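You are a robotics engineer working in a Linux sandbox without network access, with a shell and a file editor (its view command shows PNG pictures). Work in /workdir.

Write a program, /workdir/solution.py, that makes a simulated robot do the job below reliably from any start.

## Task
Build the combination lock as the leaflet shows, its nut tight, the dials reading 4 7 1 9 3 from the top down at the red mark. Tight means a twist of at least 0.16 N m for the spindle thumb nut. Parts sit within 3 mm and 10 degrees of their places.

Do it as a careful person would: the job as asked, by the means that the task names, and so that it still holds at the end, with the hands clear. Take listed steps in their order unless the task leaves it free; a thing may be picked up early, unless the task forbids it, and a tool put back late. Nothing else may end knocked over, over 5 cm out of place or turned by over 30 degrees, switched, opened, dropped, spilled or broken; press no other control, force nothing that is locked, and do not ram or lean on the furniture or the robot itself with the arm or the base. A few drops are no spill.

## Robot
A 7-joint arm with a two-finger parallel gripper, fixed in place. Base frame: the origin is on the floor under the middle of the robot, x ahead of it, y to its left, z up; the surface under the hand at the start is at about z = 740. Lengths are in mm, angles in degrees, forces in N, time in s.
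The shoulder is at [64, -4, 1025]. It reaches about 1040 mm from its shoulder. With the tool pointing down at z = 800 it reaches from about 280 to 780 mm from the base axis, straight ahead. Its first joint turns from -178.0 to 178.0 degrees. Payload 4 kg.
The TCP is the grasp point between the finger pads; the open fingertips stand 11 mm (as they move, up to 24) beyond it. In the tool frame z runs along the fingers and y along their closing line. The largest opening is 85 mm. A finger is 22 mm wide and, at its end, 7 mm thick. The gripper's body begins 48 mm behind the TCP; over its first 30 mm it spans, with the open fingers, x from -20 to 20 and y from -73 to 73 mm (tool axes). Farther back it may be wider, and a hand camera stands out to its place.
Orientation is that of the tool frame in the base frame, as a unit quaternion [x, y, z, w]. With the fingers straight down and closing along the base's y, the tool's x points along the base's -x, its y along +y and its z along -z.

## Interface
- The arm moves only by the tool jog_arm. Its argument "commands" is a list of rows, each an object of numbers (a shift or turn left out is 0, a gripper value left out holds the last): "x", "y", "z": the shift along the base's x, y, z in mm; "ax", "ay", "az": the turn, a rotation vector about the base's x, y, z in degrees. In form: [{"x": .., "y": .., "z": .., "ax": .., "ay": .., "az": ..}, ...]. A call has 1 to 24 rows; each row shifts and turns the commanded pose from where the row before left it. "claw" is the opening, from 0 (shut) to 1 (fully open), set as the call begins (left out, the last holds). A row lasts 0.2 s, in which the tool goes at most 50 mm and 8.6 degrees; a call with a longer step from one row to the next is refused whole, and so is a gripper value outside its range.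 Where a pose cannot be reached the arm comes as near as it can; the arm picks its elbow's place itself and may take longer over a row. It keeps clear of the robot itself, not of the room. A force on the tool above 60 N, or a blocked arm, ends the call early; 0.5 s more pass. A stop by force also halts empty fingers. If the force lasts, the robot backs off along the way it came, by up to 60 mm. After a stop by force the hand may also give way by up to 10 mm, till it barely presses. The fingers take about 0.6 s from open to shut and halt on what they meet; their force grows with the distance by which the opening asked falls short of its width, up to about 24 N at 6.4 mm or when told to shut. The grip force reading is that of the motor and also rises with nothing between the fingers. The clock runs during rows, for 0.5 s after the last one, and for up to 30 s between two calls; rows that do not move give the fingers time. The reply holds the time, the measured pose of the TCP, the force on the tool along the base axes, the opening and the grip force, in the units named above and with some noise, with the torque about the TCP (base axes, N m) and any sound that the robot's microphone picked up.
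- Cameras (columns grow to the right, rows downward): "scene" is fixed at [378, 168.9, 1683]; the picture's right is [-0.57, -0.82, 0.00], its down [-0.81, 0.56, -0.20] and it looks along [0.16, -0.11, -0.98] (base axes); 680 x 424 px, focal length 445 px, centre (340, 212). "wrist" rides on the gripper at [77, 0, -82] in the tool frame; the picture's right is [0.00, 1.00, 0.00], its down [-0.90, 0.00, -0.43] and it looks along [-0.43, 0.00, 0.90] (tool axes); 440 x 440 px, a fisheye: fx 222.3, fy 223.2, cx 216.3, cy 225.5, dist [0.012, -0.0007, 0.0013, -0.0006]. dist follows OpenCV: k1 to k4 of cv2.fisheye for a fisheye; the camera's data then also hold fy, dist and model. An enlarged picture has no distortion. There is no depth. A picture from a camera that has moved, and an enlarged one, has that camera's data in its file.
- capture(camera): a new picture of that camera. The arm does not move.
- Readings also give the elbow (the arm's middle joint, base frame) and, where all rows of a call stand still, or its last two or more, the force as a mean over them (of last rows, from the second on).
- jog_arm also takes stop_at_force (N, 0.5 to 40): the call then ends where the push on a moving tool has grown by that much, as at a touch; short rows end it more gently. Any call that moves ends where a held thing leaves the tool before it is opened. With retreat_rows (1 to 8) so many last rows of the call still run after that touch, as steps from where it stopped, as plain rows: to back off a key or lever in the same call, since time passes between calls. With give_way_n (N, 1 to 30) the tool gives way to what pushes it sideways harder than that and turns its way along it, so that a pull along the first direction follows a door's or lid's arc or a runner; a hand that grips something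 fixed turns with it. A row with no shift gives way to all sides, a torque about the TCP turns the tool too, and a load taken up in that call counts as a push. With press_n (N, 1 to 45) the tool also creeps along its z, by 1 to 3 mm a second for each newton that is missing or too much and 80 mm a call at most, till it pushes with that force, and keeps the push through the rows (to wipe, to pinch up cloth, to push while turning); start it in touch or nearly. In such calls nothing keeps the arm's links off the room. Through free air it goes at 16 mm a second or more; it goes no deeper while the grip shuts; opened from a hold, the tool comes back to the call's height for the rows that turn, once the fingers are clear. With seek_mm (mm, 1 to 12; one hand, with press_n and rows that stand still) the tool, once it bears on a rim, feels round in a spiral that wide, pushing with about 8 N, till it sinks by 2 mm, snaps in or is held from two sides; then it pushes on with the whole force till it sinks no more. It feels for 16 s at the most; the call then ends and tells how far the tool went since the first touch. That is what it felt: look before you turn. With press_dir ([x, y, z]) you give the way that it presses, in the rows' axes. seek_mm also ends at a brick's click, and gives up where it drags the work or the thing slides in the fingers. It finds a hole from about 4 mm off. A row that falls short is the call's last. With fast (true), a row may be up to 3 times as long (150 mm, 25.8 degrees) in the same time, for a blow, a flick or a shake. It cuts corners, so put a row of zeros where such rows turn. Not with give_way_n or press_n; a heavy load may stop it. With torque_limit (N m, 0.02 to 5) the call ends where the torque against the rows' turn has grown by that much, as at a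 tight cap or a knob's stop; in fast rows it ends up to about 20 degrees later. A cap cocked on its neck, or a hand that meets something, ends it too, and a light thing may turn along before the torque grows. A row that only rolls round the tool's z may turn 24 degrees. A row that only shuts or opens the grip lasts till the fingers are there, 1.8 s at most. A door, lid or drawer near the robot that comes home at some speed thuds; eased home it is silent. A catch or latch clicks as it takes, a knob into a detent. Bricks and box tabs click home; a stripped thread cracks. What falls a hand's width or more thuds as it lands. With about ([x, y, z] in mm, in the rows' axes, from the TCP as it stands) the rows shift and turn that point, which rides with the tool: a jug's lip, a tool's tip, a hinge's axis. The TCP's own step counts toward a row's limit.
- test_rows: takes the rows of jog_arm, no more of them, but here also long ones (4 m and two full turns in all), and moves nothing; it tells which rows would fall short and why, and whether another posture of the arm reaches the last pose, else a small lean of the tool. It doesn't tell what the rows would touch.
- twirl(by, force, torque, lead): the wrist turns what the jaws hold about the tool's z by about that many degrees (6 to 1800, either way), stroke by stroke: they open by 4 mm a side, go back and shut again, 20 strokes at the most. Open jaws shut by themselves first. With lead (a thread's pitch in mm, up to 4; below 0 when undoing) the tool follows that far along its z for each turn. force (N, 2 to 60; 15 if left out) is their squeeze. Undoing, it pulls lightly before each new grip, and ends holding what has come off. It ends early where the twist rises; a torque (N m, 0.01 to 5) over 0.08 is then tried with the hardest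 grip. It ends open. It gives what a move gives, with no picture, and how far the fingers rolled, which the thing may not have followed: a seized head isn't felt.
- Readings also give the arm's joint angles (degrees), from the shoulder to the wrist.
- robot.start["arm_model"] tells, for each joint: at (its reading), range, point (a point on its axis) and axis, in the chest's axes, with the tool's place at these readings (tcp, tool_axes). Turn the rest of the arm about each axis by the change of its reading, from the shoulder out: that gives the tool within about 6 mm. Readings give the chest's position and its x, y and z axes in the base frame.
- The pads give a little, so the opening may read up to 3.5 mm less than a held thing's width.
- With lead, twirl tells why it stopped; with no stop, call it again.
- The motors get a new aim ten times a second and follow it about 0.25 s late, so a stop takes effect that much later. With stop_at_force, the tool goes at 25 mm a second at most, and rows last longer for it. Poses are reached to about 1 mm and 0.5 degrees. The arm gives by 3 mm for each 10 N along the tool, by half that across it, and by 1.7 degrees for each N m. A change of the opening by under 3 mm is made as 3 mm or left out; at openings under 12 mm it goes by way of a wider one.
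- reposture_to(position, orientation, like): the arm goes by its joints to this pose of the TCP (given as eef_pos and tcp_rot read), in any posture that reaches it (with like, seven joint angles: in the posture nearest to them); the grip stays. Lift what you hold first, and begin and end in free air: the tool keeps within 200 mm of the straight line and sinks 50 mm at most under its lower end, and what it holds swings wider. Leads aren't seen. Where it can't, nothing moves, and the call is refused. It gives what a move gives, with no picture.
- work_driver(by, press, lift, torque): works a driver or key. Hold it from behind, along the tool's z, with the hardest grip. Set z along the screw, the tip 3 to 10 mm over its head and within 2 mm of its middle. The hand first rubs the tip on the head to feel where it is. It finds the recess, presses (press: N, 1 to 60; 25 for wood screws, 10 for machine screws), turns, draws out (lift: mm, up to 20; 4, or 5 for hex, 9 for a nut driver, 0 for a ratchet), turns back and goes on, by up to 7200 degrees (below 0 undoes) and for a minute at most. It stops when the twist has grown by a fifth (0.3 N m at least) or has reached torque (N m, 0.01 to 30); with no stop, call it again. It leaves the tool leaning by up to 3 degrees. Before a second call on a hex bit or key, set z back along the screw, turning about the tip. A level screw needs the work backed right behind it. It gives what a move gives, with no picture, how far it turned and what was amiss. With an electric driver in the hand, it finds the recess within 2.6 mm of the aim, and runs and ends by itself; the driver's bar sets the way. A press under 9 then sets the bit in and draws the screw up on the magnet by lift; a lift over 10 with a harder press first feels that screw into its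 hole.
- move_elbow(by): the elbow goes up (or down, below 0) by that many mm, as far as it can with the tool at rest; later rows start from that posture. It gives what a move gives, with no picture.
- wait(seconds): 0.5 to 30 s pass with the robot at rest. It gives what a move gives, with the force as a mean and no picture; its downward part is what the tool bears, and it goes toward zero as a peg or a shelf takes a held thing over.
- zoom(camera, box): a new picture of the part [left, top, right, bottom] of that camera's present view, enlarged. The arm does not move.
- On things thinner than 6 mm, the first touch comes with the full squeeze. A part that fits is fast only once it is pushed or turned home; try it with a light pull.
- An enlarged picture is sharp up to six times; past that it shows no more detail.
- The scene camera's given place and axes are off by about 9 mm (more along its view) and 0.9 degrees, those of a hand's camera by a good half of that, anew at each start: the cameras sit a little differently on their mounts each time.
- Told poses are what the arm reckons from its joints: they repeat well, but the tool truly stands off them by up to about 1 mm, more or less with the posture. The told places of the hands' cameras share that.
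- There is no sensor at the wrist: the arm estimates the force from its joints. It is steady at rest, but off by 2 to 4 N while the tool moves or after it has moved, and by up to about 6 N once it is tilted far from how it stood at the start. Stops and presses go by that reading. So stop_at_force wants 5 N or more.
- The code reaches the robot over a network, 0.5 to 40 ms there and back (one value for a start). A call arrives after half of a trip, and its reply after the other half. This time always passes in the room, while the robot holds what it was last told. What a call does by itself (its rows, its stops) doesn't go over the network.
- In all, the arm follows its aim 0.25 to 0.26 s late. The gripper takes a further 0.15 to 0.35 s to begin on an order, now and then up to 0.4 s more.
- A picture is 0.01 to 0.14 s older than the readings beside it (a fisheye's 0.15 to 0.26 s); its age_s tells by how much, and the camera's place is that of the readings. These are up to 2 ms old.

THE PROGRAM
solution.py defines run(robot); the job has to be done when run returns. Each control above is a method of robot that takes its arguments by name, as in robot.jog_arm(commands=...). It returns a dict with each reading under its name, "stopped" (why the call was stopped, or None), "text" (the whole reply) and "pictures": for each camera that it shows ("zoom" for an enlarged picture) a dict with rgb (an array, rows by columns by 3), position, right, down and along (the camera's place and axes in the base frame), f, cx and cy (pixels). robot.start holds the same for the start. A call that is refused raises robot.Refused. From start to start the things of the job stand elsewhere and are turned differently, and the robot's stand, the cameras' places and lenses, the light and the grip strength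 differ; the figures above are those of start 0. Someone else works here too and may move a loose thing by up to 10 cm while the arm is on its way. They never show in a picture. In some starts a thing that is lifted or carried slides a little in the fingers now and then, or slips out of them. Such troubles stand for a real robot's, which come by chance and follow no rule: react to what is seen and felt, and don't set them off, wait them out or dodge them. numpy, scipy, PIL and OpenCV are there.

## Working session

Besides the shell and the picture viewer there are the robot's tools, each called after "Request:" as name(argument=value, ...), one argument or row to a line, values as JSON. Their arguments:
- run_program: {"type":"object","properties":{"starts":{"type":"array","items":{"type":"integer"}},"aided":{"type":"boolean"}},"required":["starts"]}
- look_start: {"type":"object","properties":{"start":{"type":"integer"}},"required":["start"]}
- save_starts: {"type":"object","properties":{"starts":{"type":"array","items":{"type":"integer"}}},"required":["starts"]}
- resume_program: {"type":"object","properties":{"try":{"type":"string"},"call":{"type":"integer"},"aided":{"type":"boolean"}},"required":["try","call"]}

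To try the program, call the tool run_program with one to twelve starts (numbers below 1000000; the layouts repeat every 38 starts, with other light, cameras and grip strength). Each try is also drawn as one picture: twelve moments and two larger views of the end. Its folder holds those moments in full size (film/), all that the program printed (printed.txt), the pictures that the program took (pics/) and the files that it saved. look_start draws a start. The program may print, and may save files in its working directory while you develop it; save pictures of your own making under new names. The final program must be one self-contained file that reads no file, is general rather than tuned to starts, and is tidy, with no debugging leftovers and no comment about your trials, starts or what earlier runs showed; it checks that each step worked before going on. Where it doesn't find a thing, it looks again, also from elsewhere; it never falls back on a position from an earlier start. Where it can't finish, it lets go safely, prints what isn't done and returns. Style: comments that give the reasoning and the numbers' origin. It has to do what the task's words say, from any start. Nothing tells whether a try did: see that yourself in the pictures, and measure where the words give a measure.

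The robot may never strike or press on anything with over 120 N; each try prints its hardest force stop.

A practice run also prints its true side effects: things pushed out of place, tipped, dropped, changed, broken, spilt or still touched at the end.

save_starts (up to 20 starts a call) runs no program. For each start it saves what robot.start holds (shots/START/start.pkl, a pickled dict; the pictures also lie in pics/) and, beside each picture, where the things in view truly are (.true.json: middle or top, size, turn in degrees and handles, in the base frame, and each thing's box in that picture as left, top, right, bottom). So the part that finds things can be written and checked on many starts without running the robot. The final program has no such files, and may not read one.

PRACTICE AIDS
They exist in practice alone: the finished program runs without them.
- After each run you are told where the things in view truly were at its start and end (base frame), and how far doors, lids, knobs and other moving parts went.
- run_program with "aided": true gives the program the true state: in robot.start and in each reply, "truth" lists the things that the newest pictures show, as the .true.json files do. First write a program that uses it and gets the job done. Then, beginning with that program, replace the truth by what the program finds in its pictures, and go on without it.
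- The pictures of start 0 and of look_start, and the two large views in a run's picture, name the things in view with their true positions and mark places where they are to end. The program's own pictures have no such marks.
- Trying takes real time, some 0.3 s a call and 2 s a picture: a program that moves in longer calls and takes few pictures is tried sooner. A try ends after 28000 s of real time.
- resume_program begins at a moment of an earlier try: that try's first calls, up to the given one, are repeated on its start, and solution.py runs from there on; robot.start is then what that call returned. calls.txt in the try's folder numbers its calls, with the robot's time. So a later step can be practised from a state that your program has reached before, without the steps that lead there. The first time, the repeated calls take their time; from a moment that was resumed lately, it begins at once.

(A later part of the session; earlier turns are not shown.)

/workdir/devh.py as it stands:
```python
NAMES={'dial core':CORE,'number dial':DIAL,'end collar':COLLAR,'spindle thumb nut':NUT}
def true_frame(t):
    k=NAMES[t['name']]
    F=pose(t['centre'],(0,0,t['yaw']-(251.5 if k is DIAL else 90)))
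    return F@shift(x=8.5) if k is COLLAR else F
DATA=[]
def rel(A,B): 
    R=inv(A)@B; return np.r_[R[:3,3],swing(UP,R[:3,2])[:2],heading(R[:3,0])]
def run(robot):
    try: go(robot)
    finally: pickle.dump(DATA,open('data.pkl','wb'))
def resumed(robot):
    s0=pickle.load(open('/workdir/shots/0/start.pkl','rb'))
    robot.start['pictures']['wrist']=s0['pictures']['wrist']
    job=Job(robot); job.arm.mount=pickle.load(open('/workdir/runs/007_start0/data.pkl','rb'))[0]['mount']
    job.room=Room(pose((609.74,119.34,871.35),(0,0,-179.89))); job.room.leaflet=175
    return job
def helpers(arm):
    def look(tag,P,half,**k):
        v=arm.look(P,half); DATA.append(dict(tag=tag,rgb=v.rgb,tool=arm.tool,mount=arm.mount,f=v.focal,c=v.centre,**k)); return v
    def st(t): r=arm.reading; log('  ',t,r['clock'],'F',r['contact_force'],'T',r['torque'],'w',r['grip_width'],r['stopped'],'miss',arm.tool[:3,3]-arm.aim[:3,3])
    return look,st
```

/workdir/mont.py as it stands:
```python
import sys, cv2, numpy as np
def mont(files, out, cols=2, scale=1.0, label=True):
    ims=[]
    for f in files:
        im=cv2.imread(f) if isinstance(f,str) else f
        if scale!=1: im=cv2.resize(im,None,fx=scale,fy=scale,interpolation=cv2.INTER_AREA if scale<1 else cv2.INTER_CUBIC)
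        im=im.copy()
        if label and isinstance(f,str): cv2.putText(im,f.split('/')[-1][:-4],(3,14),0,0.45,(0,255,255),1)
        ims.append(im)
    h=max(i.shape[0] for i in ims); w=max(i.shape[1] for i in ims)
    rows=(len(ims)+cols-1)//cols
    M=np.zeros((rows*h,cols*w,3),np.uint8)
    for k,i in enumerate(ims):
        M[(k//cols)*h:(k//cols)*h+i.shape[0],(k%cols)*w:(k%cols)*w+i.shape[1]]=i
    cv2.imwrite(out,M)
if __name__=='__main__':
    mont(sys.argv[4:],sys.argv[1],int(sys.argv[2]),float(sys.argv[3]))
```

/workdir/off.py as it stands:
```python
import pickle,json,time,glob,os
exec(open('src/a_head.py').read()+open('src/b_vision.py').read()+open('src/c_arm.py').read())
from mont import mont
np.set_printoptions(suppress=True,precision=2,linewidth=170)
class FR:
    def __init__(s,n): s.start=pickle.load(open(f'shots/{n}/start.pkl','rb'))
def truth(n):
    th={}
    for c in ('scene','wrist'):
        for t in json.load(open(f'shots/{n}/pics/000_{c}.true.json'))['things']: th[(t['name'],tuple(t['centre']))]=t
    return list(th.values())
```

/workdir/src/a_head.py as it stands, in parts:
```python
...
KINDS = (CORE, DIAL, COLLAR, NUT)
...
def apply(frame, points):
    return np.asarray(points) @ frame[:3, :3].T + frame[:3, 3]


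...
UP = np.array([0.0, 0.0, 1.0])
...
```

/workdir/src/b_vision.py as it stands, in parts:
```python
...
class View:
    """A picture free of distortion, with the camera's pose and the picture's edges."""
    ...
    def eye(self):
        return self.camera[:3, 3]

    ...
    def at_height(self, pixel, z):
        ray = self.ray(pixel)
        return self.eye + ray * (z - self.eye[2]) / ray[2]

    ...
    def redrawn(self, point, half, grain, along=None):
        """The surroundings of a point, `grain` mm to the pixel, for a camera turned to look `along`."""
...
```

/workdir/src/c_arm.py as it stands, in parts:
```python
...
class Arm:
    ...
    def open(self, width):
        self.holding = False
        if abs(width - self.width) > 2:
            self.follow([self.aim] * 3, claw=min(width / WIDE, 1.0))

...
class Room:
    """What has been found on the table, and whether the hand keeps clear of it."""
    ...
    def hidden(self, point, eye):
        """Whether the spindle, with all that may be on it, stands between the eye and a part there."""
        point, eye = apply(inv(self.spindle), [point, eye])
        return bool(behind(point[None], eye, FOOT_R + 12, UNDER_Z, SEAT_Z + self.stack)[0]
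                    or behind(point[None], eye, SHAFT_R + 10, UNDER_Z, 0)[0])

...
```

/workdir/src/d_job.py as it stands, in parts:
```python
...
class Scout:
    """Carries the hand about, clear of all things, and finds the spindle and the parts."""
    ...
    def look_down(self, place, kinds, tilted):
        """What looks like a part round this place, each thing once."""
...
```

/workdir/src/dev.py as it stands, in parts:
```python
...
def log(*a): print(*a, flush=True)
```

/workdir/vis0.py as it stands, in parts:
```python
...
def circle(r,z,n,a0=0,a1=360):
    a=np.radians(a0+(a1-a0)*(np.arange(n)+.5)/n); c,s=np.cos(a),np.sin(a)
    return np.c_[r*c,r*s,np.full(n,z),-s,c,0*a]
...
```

View /tmp/a.png

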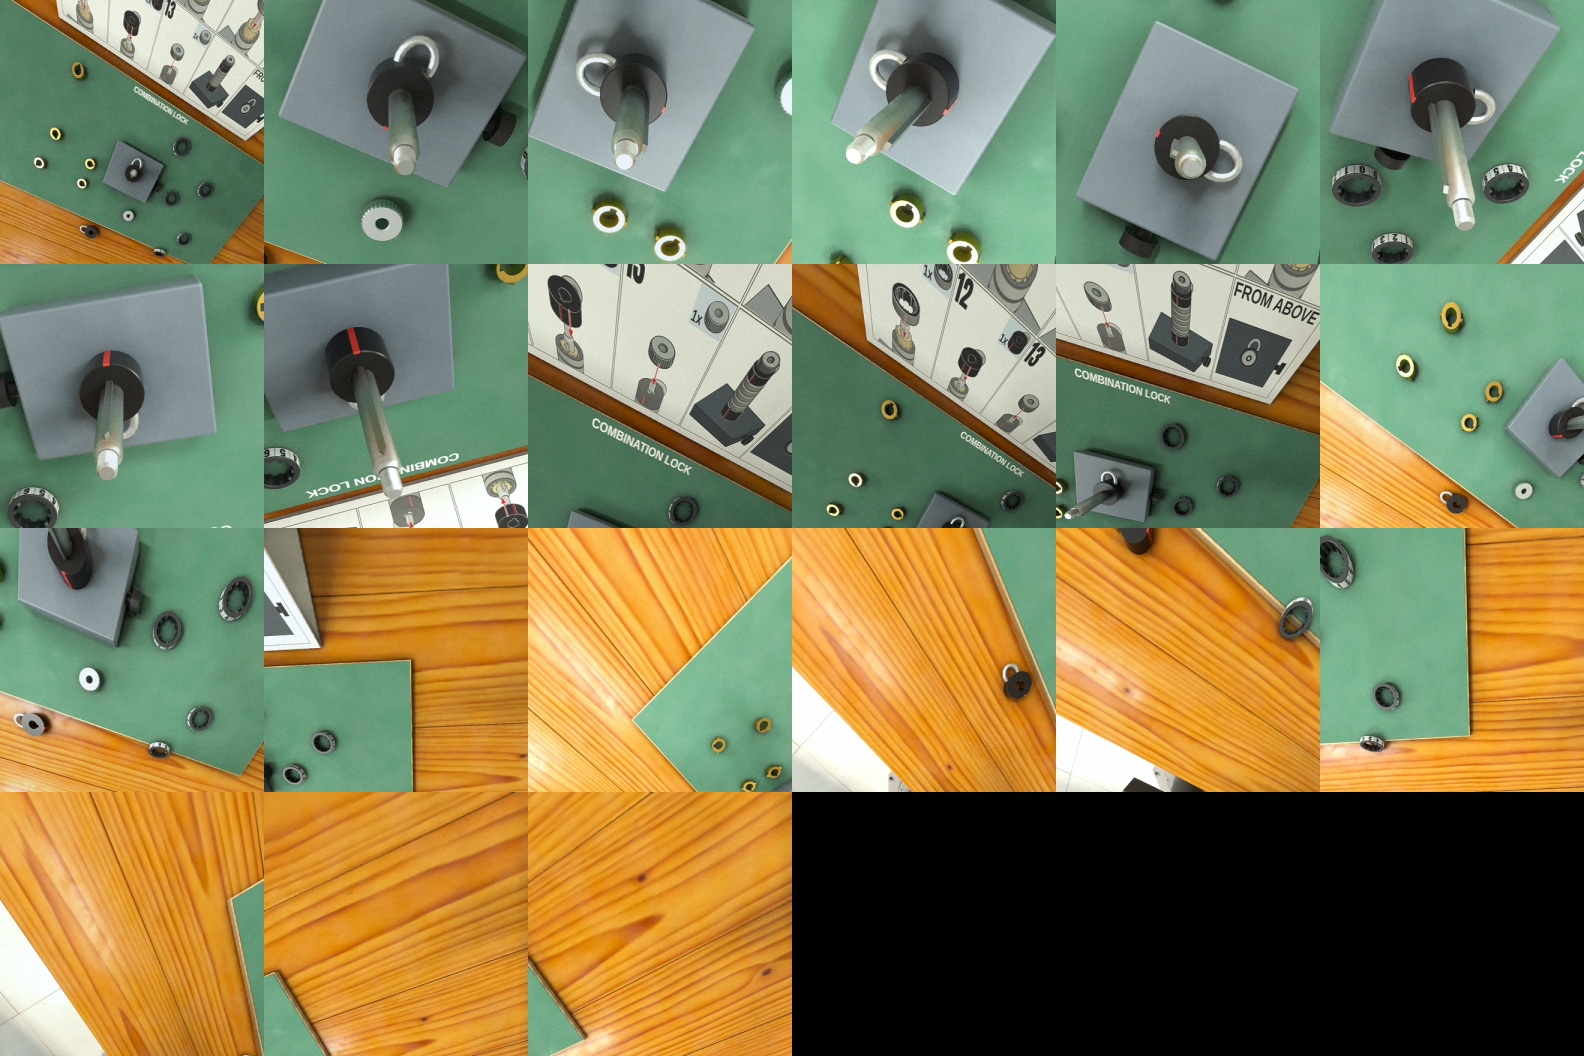

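```bash
cd /workdir && cat >> off.py <<'E'
exec(open('src/d_job.py').read())
exec(open('devh.py').read())
def mkview(d): return View(d['rgb'],d['tool']@d['mount'],d['f'],d['c'])
E
cat > t6.py <<'E'
exec(open('off.py').read())
import sys
for run in sys.argv[1:]:
    D=pickle.load(open(run+'/data.pkl','rb')); E=D[-1]
    room=Room(E['spindle']); room.leaflet=E['leaflet']
    TR=[(NAMES[t['name']],true_frame(t)[:3,3],t['tilt']) for t in E['truth'] if t['name'] in NAMES]
    for tilted in (False,True):
        hits={i:[] for i in range(len(TR))}; false=[]; t0=time.time()
        for d in D:
            if d['tag']!='tile': continue
            v=mkview(d)
            sc=Scout(None); sc.room=room; sc.travel=lambda g:None; sc.overhead=lambda *a:None
            sc.arm=type('A',(),dict(look=lambda s,p,h:v))()
            _,spots=sc.look_down(None,KINDS,tilted)
            for s,k,F in spots:
                i=np.argmin([norm(F[:2,3]-t[1][:2]) for t in TR]); e=norm(F[:2,3]-TR[i][1][:2])
                if e<14: hits[i].append(f"{s:.2f}{'' if k is TR[i][0] else '!'+k.name}/{e:.0f}")
                else: false.append((round(s,2),k.name,F[:2,3].round().tolist()))
        print(run,'tilted' if tilted else 'flat',round(time.time()-t0,1))
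        for i,t in enumerate(TR):
            if not tilted or t[2]>5: print('  ',t[0].name,t[1].round(),t[2],' '.join(hits[i]))
        print('  false',len(false),sorted(false,reverse=True)[:5])
E
python3 t6.py runs/014_start*
```

```text
runs/014_start1 flat 4.6
   core [590. 300. 756.] 0 0.34/2 0.39/3 0.77/9
   dial [542.  44. 756.] 0 0.81/0 0.37/3
   core [590. 370. 756.] 0 0.68/2 0.83/5
   dial [537. -15. 756.] 0 0.75/0 0.71/1
   core [739. 199. 756.] 0 0.94/1 0.86/4
   dial [680.  60. 756.] 0 0.72!collar/5
   core [774. 263. 756.] 0 0.90/1
   dial [676. -27. 756.] 0 0.80/1 0.78/2
   core [797. 366. 756.] 0 
   dial [777.  -6. 756.] 0 0.87/0 0.83/1
   collar [495. 239. 749.] 21 0.64!nut/2
   nut [428. 120. 746.] 0 0.98/1 0.56/1
  false 35 [(0.54, 'nut', [660.0, 106.0]), (0.46, 'nut', [798.0, 131.0]), (0.45, 'nut', [797.0, 159.0]), (0.44, 'nut', [797.0, 228.0]), (0.4, 'nut', [797.0, 200.0])]
runs/014_start1 tilted 101.2
   collar [495. 239. 749.] 21 0.64!nut/3
  false 581 [(0.67, 'dial', [640.0, 114.0]), (0.62, 'core', [658.0, 104.0]), (0.61, 'dial', [664.0, 506.0]), (0.6, 'nut', [690.0, 107.0]), (0.59, 'core', [797.0, 204.0])]
runs/014_start15 flat 3.3
   core [590. 370. 756.] 0 0.93/2 0.55/10
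   dial [507. 110. 755.] 46 0.59/2 0.39/4
   core [590. 470. 756.] 0 0.85/6
   dial [573.  70. 756.] 0 0.78/3 0.63/1
   core [637. 366. 756.] 0 0.92/2
   dial [651. 159. 756.] 0 0.71/3
   core [659. 450. 756.] 0 0.93/1 0.80/7
   dial [704.  94. 756.] 0 0.77/2 0.86/6
   core [772. 436. 756.] 0 
   dial [754. 196. 756.] 0 0.53!core/5 0.80/2
   collar [480. 312. 747.] 0 0.80/2 0.58/5
   nut [568. 238. 757.] 0 0.95/3 0.75/2
  false 13 [(0.71, 'core', [482.0, 333.0]), (0.49, 'nut', [795.0, 229.0]), (0.47, 'nut', [659.0, 207.0]), (0.46, 'nut', [796.0, 327.0]), (0.45, 'nut', [795.0, 258.0])]
runs/014_start15 tilted 105.3
   dial [507. 110. 755.] 46 0.64/2 0.53/7
  false 512 [(0.67, 'core', [482.0, 334.0]), (0.65, 'nut', [485.0, 561.0]), (0.65, 'core', [442.0, 601.0]), (0.62, 'nut', [686.0, 316.0]), (0.62, 'core', [451.0, 658.0])]
runs/014_start5 flat 4.6
   core [540. 300. 756.] 0 0.36/3 0.37/7 0.88/0
   dial [529. 116. 756.] 0 0.52!core/3 0.61/1
   core [540. 370. 756.] 0 0.39!dial/1 0.84/4
   dial [523. -14. 756.] 0 0.78/0 0.66/2
   core [702.  94. 756.] 0 0.43/6 0.93/2
   dial [654.  64. 756.] 0 0.79/1
   core [713. 204. 756.] 0 0.88/2 0.95/7
   dial [600. -43. 756.] 0 0.77/7 0.83/6
   core [665. 384. 756.] 0 0.94/2 0.92/2
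   dial [750.  28. 756.] 0 0.50!nut/1 0.34/11
   collar [514. 179. 758.] 0 0.72/1 0.71/1
   nut [461. 240. 757.] 0 0.97/1
  false 24 [(0.62, 'core', [515.0, 201.0]), (0.57, 'core', [516.0, 199.0]), (0.52, 'nut', [748.0, 229.0]), (0.49, 'nut', [749.0, 131.0]), (0.46, 'nut', [748.0, 160.0])]
runs/014_start5 tilted 115.4
  false 554 [(0.65, 'core', [515.0, 201.0]), (0.64, 'nut', [592.0, 108.0]), (0.63, 'nut', [728.0, -157.0]), (0.61, 'nut', [690.0, -157.0]), (0.61, 'nut', [579.0, -155.0])]
runs/014_start6 flat 4.3
   core [540. 250. 756.] 0 0.42/1 0.31/9 0.90/1
   dial [540. -10. 756.] 0 0.59/1
   core [540. 320. 756.] 0 0.60/10 0.84/4
   dial [474. -92. 756.] 0 0.75/1 0.70/2
   core [778. 194. 745.] 180 
   dial [649.  14. 756.] 0 0.74/1
   core [718. 298. 756.] 0 0.80/5 0.83/6
   dial [610. -80. 756.] 0 0.75/1 0.87/2
   core [704.  93. 756.] 0 0.93/2 0.89/5
   dial [667. -80. 756.] 0 0.76/1 0.79/6
   collar [521.  87. 758.] 0 0.77/1 0.78/7
   nut [464.  94. 757.] 0 0.97/1 0.93/0
  false 25 [(0.61, 'core', [521.0, 108.0]), (0.59, 'core', [520.0, 108.0]), (0.5, 'nut', [747.0, 179.0]), (0.48, 'nut', [747.0, 82.0]), (0.47, 'nut', [609.0, 58.0])]
runs/014_start6 tilted 114.0
   core [778. 194. 745.] 180 
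  false 547 [(0.66, 'dial', [589.0, 65.0]), (0.64, 'nut', [591.0, -205.0]), (0.63, 'nut', [631.0, -205.0]), (0.63, 'core', [520.0, 108.0]), (0.63, 'core', [186.0, 209.0])]
```

```bash
cd /workdir && cat > t7.py <<'E'
exec(open('off.py').read())
import sys
ims=[]
for run,sel in (('runs/014_start15',(0,2,3,7)),('runs/014_start1',(0,1,2,3)),('runs/014_start6',(0,1,2,3))):
    D=pickle.load(open(run+'/data.pkl','rb')); E=D[-1]
    T=[d for d in D if d['tag']=='tile']
    for i in sel:
        v=mkview(T[i]); z=751+5
        place=v.at_height((220,220),z)
        place=np.r_[v.eye[:2],z]
        plan=v.redrawn(place,190,.7,-UP)
        L=np.log(plan.rgb.astype(np.float32)+20); B=np.log(cv2.medianBlur(plan.rgb,85).astype(np.float32)+20)
        d=L-B; lum=d.mean(2); chroma=norm(d-lum[...,None],axis=2)
        m=np.dstack([(chroma/.3).clip(0,1),(np.abs(lum)/.8).clip(0,1),0*lum])*plan.valid[...,None]
        ims+=[plan.rgb[:,:,::-1],(m*255).astype(np.uint8)[:,:,::-1]]
mont(ims,'/tmp/a.png',6,0.5)
E
python3 t7.py
```

```text
(no output)
```

View /tmp/a.png

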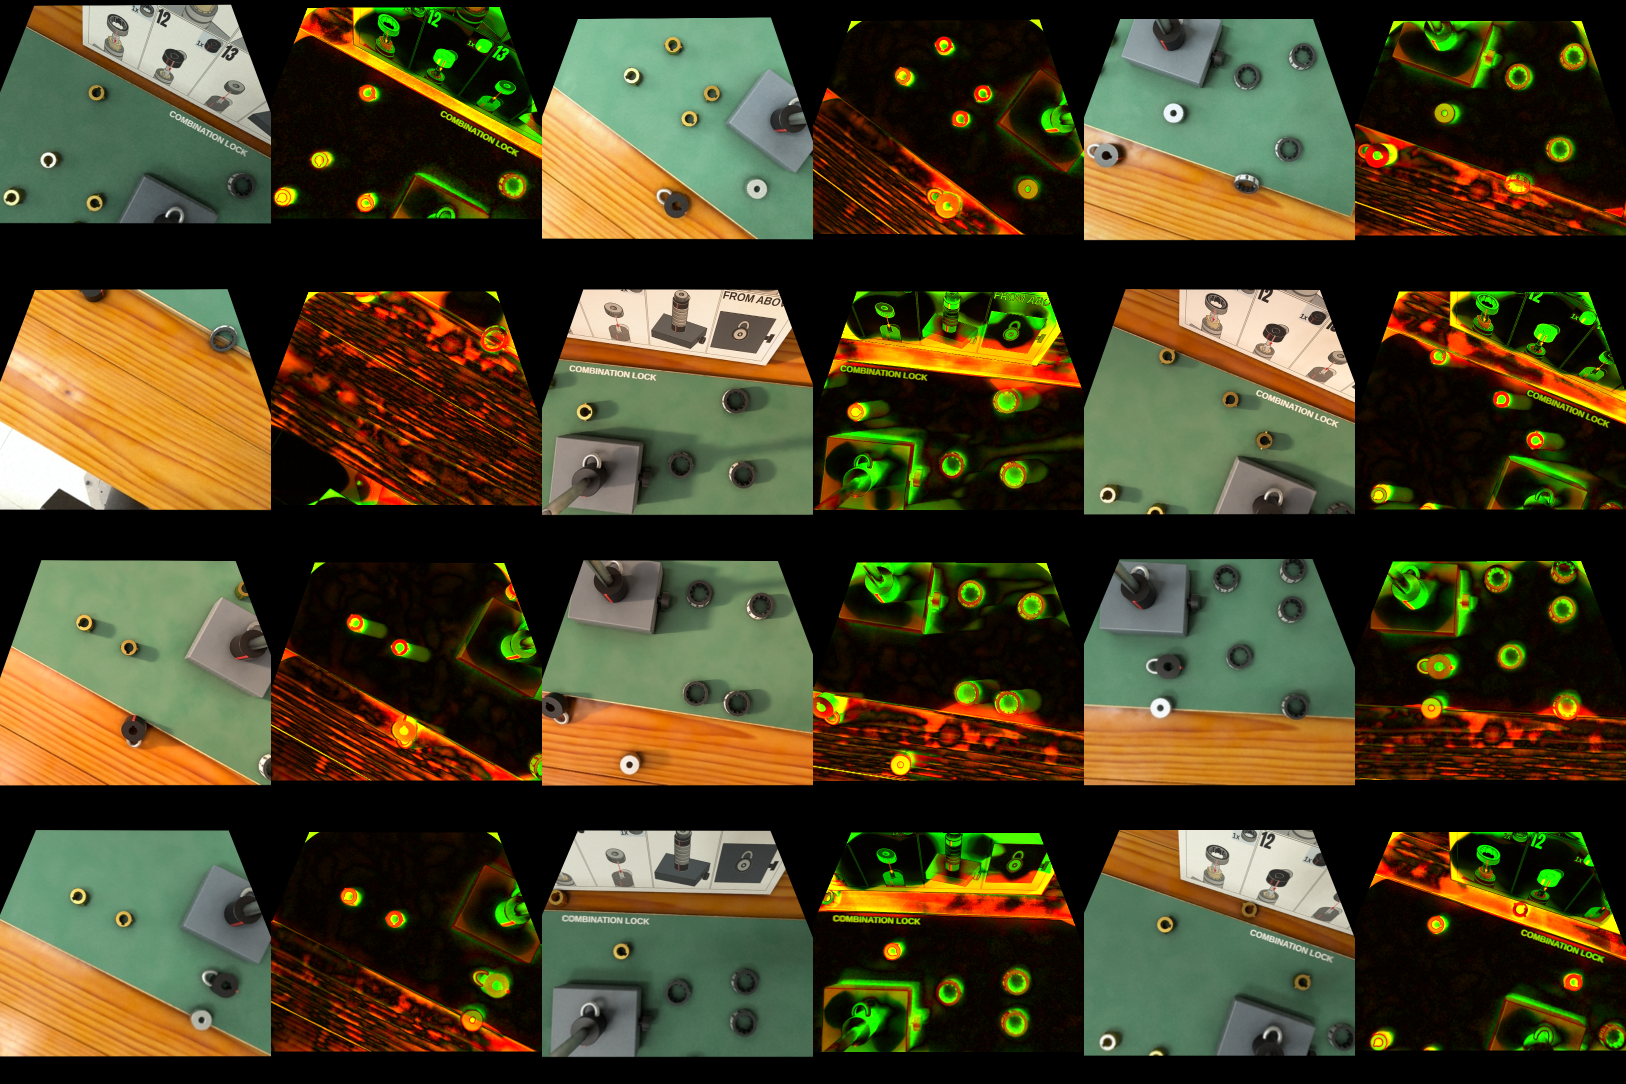

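```bash
cd /workdir && cat > t7.py <<'E'
exec(open('off.py').read())
import sys
def bumps(plan,c):
    xx,yy,xy=(plan.dx**2).sum(2),(plan.dy**2).sum(2),(plan.dx*plan.dy).sum(2)
    w=1/(xx+yy+c*c); disc=cv2.circle(np.zeros((51,51),np.float32),(25,25),24,1,-1); disc=cv2.GaussianBlur(disc,(0,0),3); disc/=disc.sum()
    a,b,e=(cv2.filter2D(m*w,-1,disc,borderType=cv2.BORDER_CONSTANT) for m in (xx+yy,xx-yy,2*xy))
    return a-np.hypot(b,e)
for c in (.05,.1,.2):
  ims=[];TP=[];FP=[]
  for run in sorted(glob.glob('runs/014*')):
    D=pickle.load(open(run+'/data.pkl','rb')); E=D[-1]
    room=Room(E['spindle']); room.leaflet=E['leaflet']
    TR=[(NAMES[t['name']],true_frame(t)[:3,3],t['tilt']) for t in E['truth'] if t['name'] in NAMES]
    best={}
    T=[d for d in D if d['tag']=='tile']
    for i,d in enumerate(T):
        v=mkview(d); z=756
        place=np.r_[v.eye[:2],z]
        plan=v.redrawn(place,190,.7,-UP)
        m=bumps(plan,c)
        if i in(0,1,2) : ims+=[plan.rgb[:,:,::-1],cv2.cvtColor((m/m.max()*255).clip(0,255).astype(np.uint8),cv2.COLOR_GRAY2BGR)]
        for r,cc in np.argwhere((m>.01)&(m==cv2.dilate(m,np.ones((41,41),np.uint8)))):
            p=plan.at_height((cc+.5,r+.5),z)
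            if apply(inv(room.board),p)[0]>room.leaflet-8 or room.hidden(p,v.eye) or p[0]<260: continue
            j=np.argmin([norm(p[:2]-t[1][:2]) for t in TR]); e=norm(p[:2]-TR[j][1][:2])
            if e<20: best[j]=max(best.get(j,(0,0)),(round(float(m[r,cc]),3),round(e)))
            else: FP.append((round(float(m[r,cc]),3),apply(inv(room.board),p)[:2].round().tolist()))
    TP+=[(best.get(j,(0,0)),t[0].name,t[2]) for j,t in enumerate(TR)]
  print(c,sorted(TP)[:12],'\n  max err',sorted(t[0][1] for t in TP)[-8:],'\n  FP',len(FP),sorted(FP,reverse=True)[:40])
  if c==.1: mont(ims,'/tmp/a.png',6,0.5)
E
python3 t7.py
```

```text
0.05 [((0.546, 5), 'nut', 0), ((0.556, 8), 'collar', 0), ((0.566, 6), 'nut', 0), ((0.57, 15), 'nut', 0), ((0.605, 18), 'collar', 0), ((0.62, 12), 'collar', 21), ((0.624, 7), 'nut', 0), ((0.634, 4), 'dial', 0), ((0.644, 16), 'collar', 0), ((0.645, 4), 'core', 180), ((0.648, 8), 'dial', 46), ((0.664, 5), 'core', 0)] 
  max err [7, 8, 8, 8, 12, 15, 16, 18] 
  FP 939 [(0.738, [-193.0, 48.0]), (0.697, [-96.0, -341.0]), (0.691, [-187.0, 61.0]), (0.684, [-98.0, -341.0]), (0.675, [-178.0, 53.0]), (0.673, [127.0, -340.0]), (0.671, [-91.0, -328.0]), (0.665, [-90.0, -329.0]), (0.664, [-97.0, -340.0]), (0.663, [126.0, -328.0]), (0.661, [-156.0, 49.0]), (0.66, [-103.0, -326.0]), (0.654, [-108.0, 331.0]), (0.646, [59.0, -328.0]), (0.632, [58.0, -330.0]), (0.628, [126.0, -331.0]), (0.628, [125.0, -330.0]), (0.627, [-94.0, -325.0]), (0.625, [-15.0, -332.0]), (0.62, [-185.0, 60.0]), (0.617, [61.0, -329.0]), (0.612, [122.0, -329.0]), (0.604, [-13.0, 332.0]), (0.604, [-15.0, -333.0]), (0.603, [59.0, -331.0]), (0.603, [-138.0, -326.0]), (0.599, [-18.0, -331.0]), (0.591, [44.0, -329.0]), (0.587, [-18.0, -331.0]), (0.585, [-2.0, -331.0]), (0.582, [64.0, -340.0]), (0.58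, [2.0, -66.0]), (0.577, [41.0, -332.0]), (0.576, [-23.0, -343.0]), (0.574, [-23.0, -345.0]), (0.571, [40.0, -331.0]), (0.571, [3.0, -66.0]), (0.57, [43.0, -328.0]), (0.567, [1.0, -66.0]), (0.566, [-95.0, 28.0])]
0.1 [((0.418, 4), 'nut', 0), ((0.428, 8), 'collar', 0), ((0.435, 0), 'nut', 0), ((0.439, 16), 'collar', 0), ((0.455, 2), 'nut', 0), ((0.463, 3), 'dial', 0), ((0.468, 5), 'core', 0), ((0.472, 4), 'core', 0), ((0.477, 3), 'dial', 0), ((0.478, 3), 'core', 180), ((0.479, 3), 'dial', 0), ((0.482, 12), 'collar', 21)] 
  max err [5, 5, 6, 8, 8, 12, 16, 16] 
  FP 802 [(0.531, [-193.0, 50.0]), (0.53, [-190.0, 59.0]), (0.499, [-178.0, 54.0]), (0.478, [-99.0, -329.0]), (0.473, [-98.0, -330.0]), (0.462, [-94.0, -342.0]), (0.462, [-156.0, 48.0]), (0.454, [-90.0, -343.0]), (0.451, [-101.0, -329.0]), (0.443, [-101.0, -327.0]), (0.441, [-110.0, 332.0]), (0.434, [125.0, -330.0]), (0.423, [128.0, -341.0]), (0.423, [59.0, -330.0]), (0.419, [-141.0, -327.0]), (0.412, [59.0, -332.0]), (0.408, [-97.0, -342.0]), (0.406, [59.0, -330.0]), (0.392, [125.0, -332.0]), (0.389, [-25.0, 332.0]), (0.388, [124.0, -331.0]), (0.386, [1.0, -65.0]), (0.38, [123.0, -331.0]), (0.378, [58.0, -333.0]), (0.376, [1.0, -69.0]), (0.376, [-18.0, -334.0]), (0.371, [3.0, -68.0]), (0.369, [64.0, -341.0]), (0.365, [3.0, -65.0]), (0.365, [3.0, -66.0]), (0.361, [44.0, -331.0]), (0.361, [38.0, -49.0]), (0.361, [2.0, -66.0]), (0.358, [44.0, -331.0]), (0.356, [38.0, -49.0]), (0.356, [-0.0, -66.0]), (0.355, [43.0, -332.0]), (0.354, [-33.0, 325.0]), (0.353, [37.0, -49.0]), (0.352, [45.0, -334.0])]
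0.2 [((0.269, 17), 'collar', 0), ((0.272, 4), 'core', 0), ((0.272, 4), 'dial', 0), ((0.277, 3), 'dial', 0), ((0.279, 8), 'collar', 0), ((0.281, 3), 'nut', 0), ((0.284, 1), 'nut', 0), ((0.286, 4), 'core', 0), ((0.291, 2), 'dial', 0), ((0.299, 1), 'dial', 0), ((0.299, 2), 'core', 0), ((0.3, 3), 'dial', 0)] 
  max err [4, 5, 5, 5, 8, 12, 15, 17] 
  FP 578 [(0.341, [-191.0, 51.0]), (0.333, [-186.0, 63.0]), (0.259, [-98.0, -332.0]), (0.257, [-96.0, -333.0]), (0.241, [-100.0, -330.0]), (0.234, [-93.0, -343.0]), (0.229, [-92.0, -345.0]), (0.227, [-100.0, -331.0]), (0.226, [-108.0, 333.0]), (0.218, [-25.0, 325.0]), (0.217, [59.0, -332.0]), (0.213, [125.0, -332.0]), (0.213, [58.0, -332.0]), (0.212, [137.0, -14.0]), (0.212, [-137.0, -333.0]), (0.211, [61.0, -334.0]), (0.21, [-29.0, 322.0]), (0.209, [-28.0, 326.0]), (0.207, [-128.0, 325.0]), (0.207, [-145.0, -330.0]), (0.206, [137.0, -11.0]), (0.206, [137.0, -11.0]), (0.206, [-93.0, 325.0]), (0.205, [-138.0, -329.0]), (0.202, [64.0, -342.0]), (0.199, [140.0, -314.0]), (0.199, [71.0, 322.0]), (0.198, [137.0, -12.0]), (0.198, [126.0, -342.0]), (0.195, [37.0, -48.0]), (0.194, [138.0, -16.0]), (0.194, [2.0, -68.0]), (0.194, [-26.0, 333.0]), (0.194, [-26.0, 327.0]), (0.193, [35.0, -47.0]), (0.193, [-149.0, -320.0]), (0.192, [1.0, -68.0]), (0.19, [137.0, -16.0]), (0.189, [48.0, 327.0]), (0.189, [37.0, -48.0])]
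```

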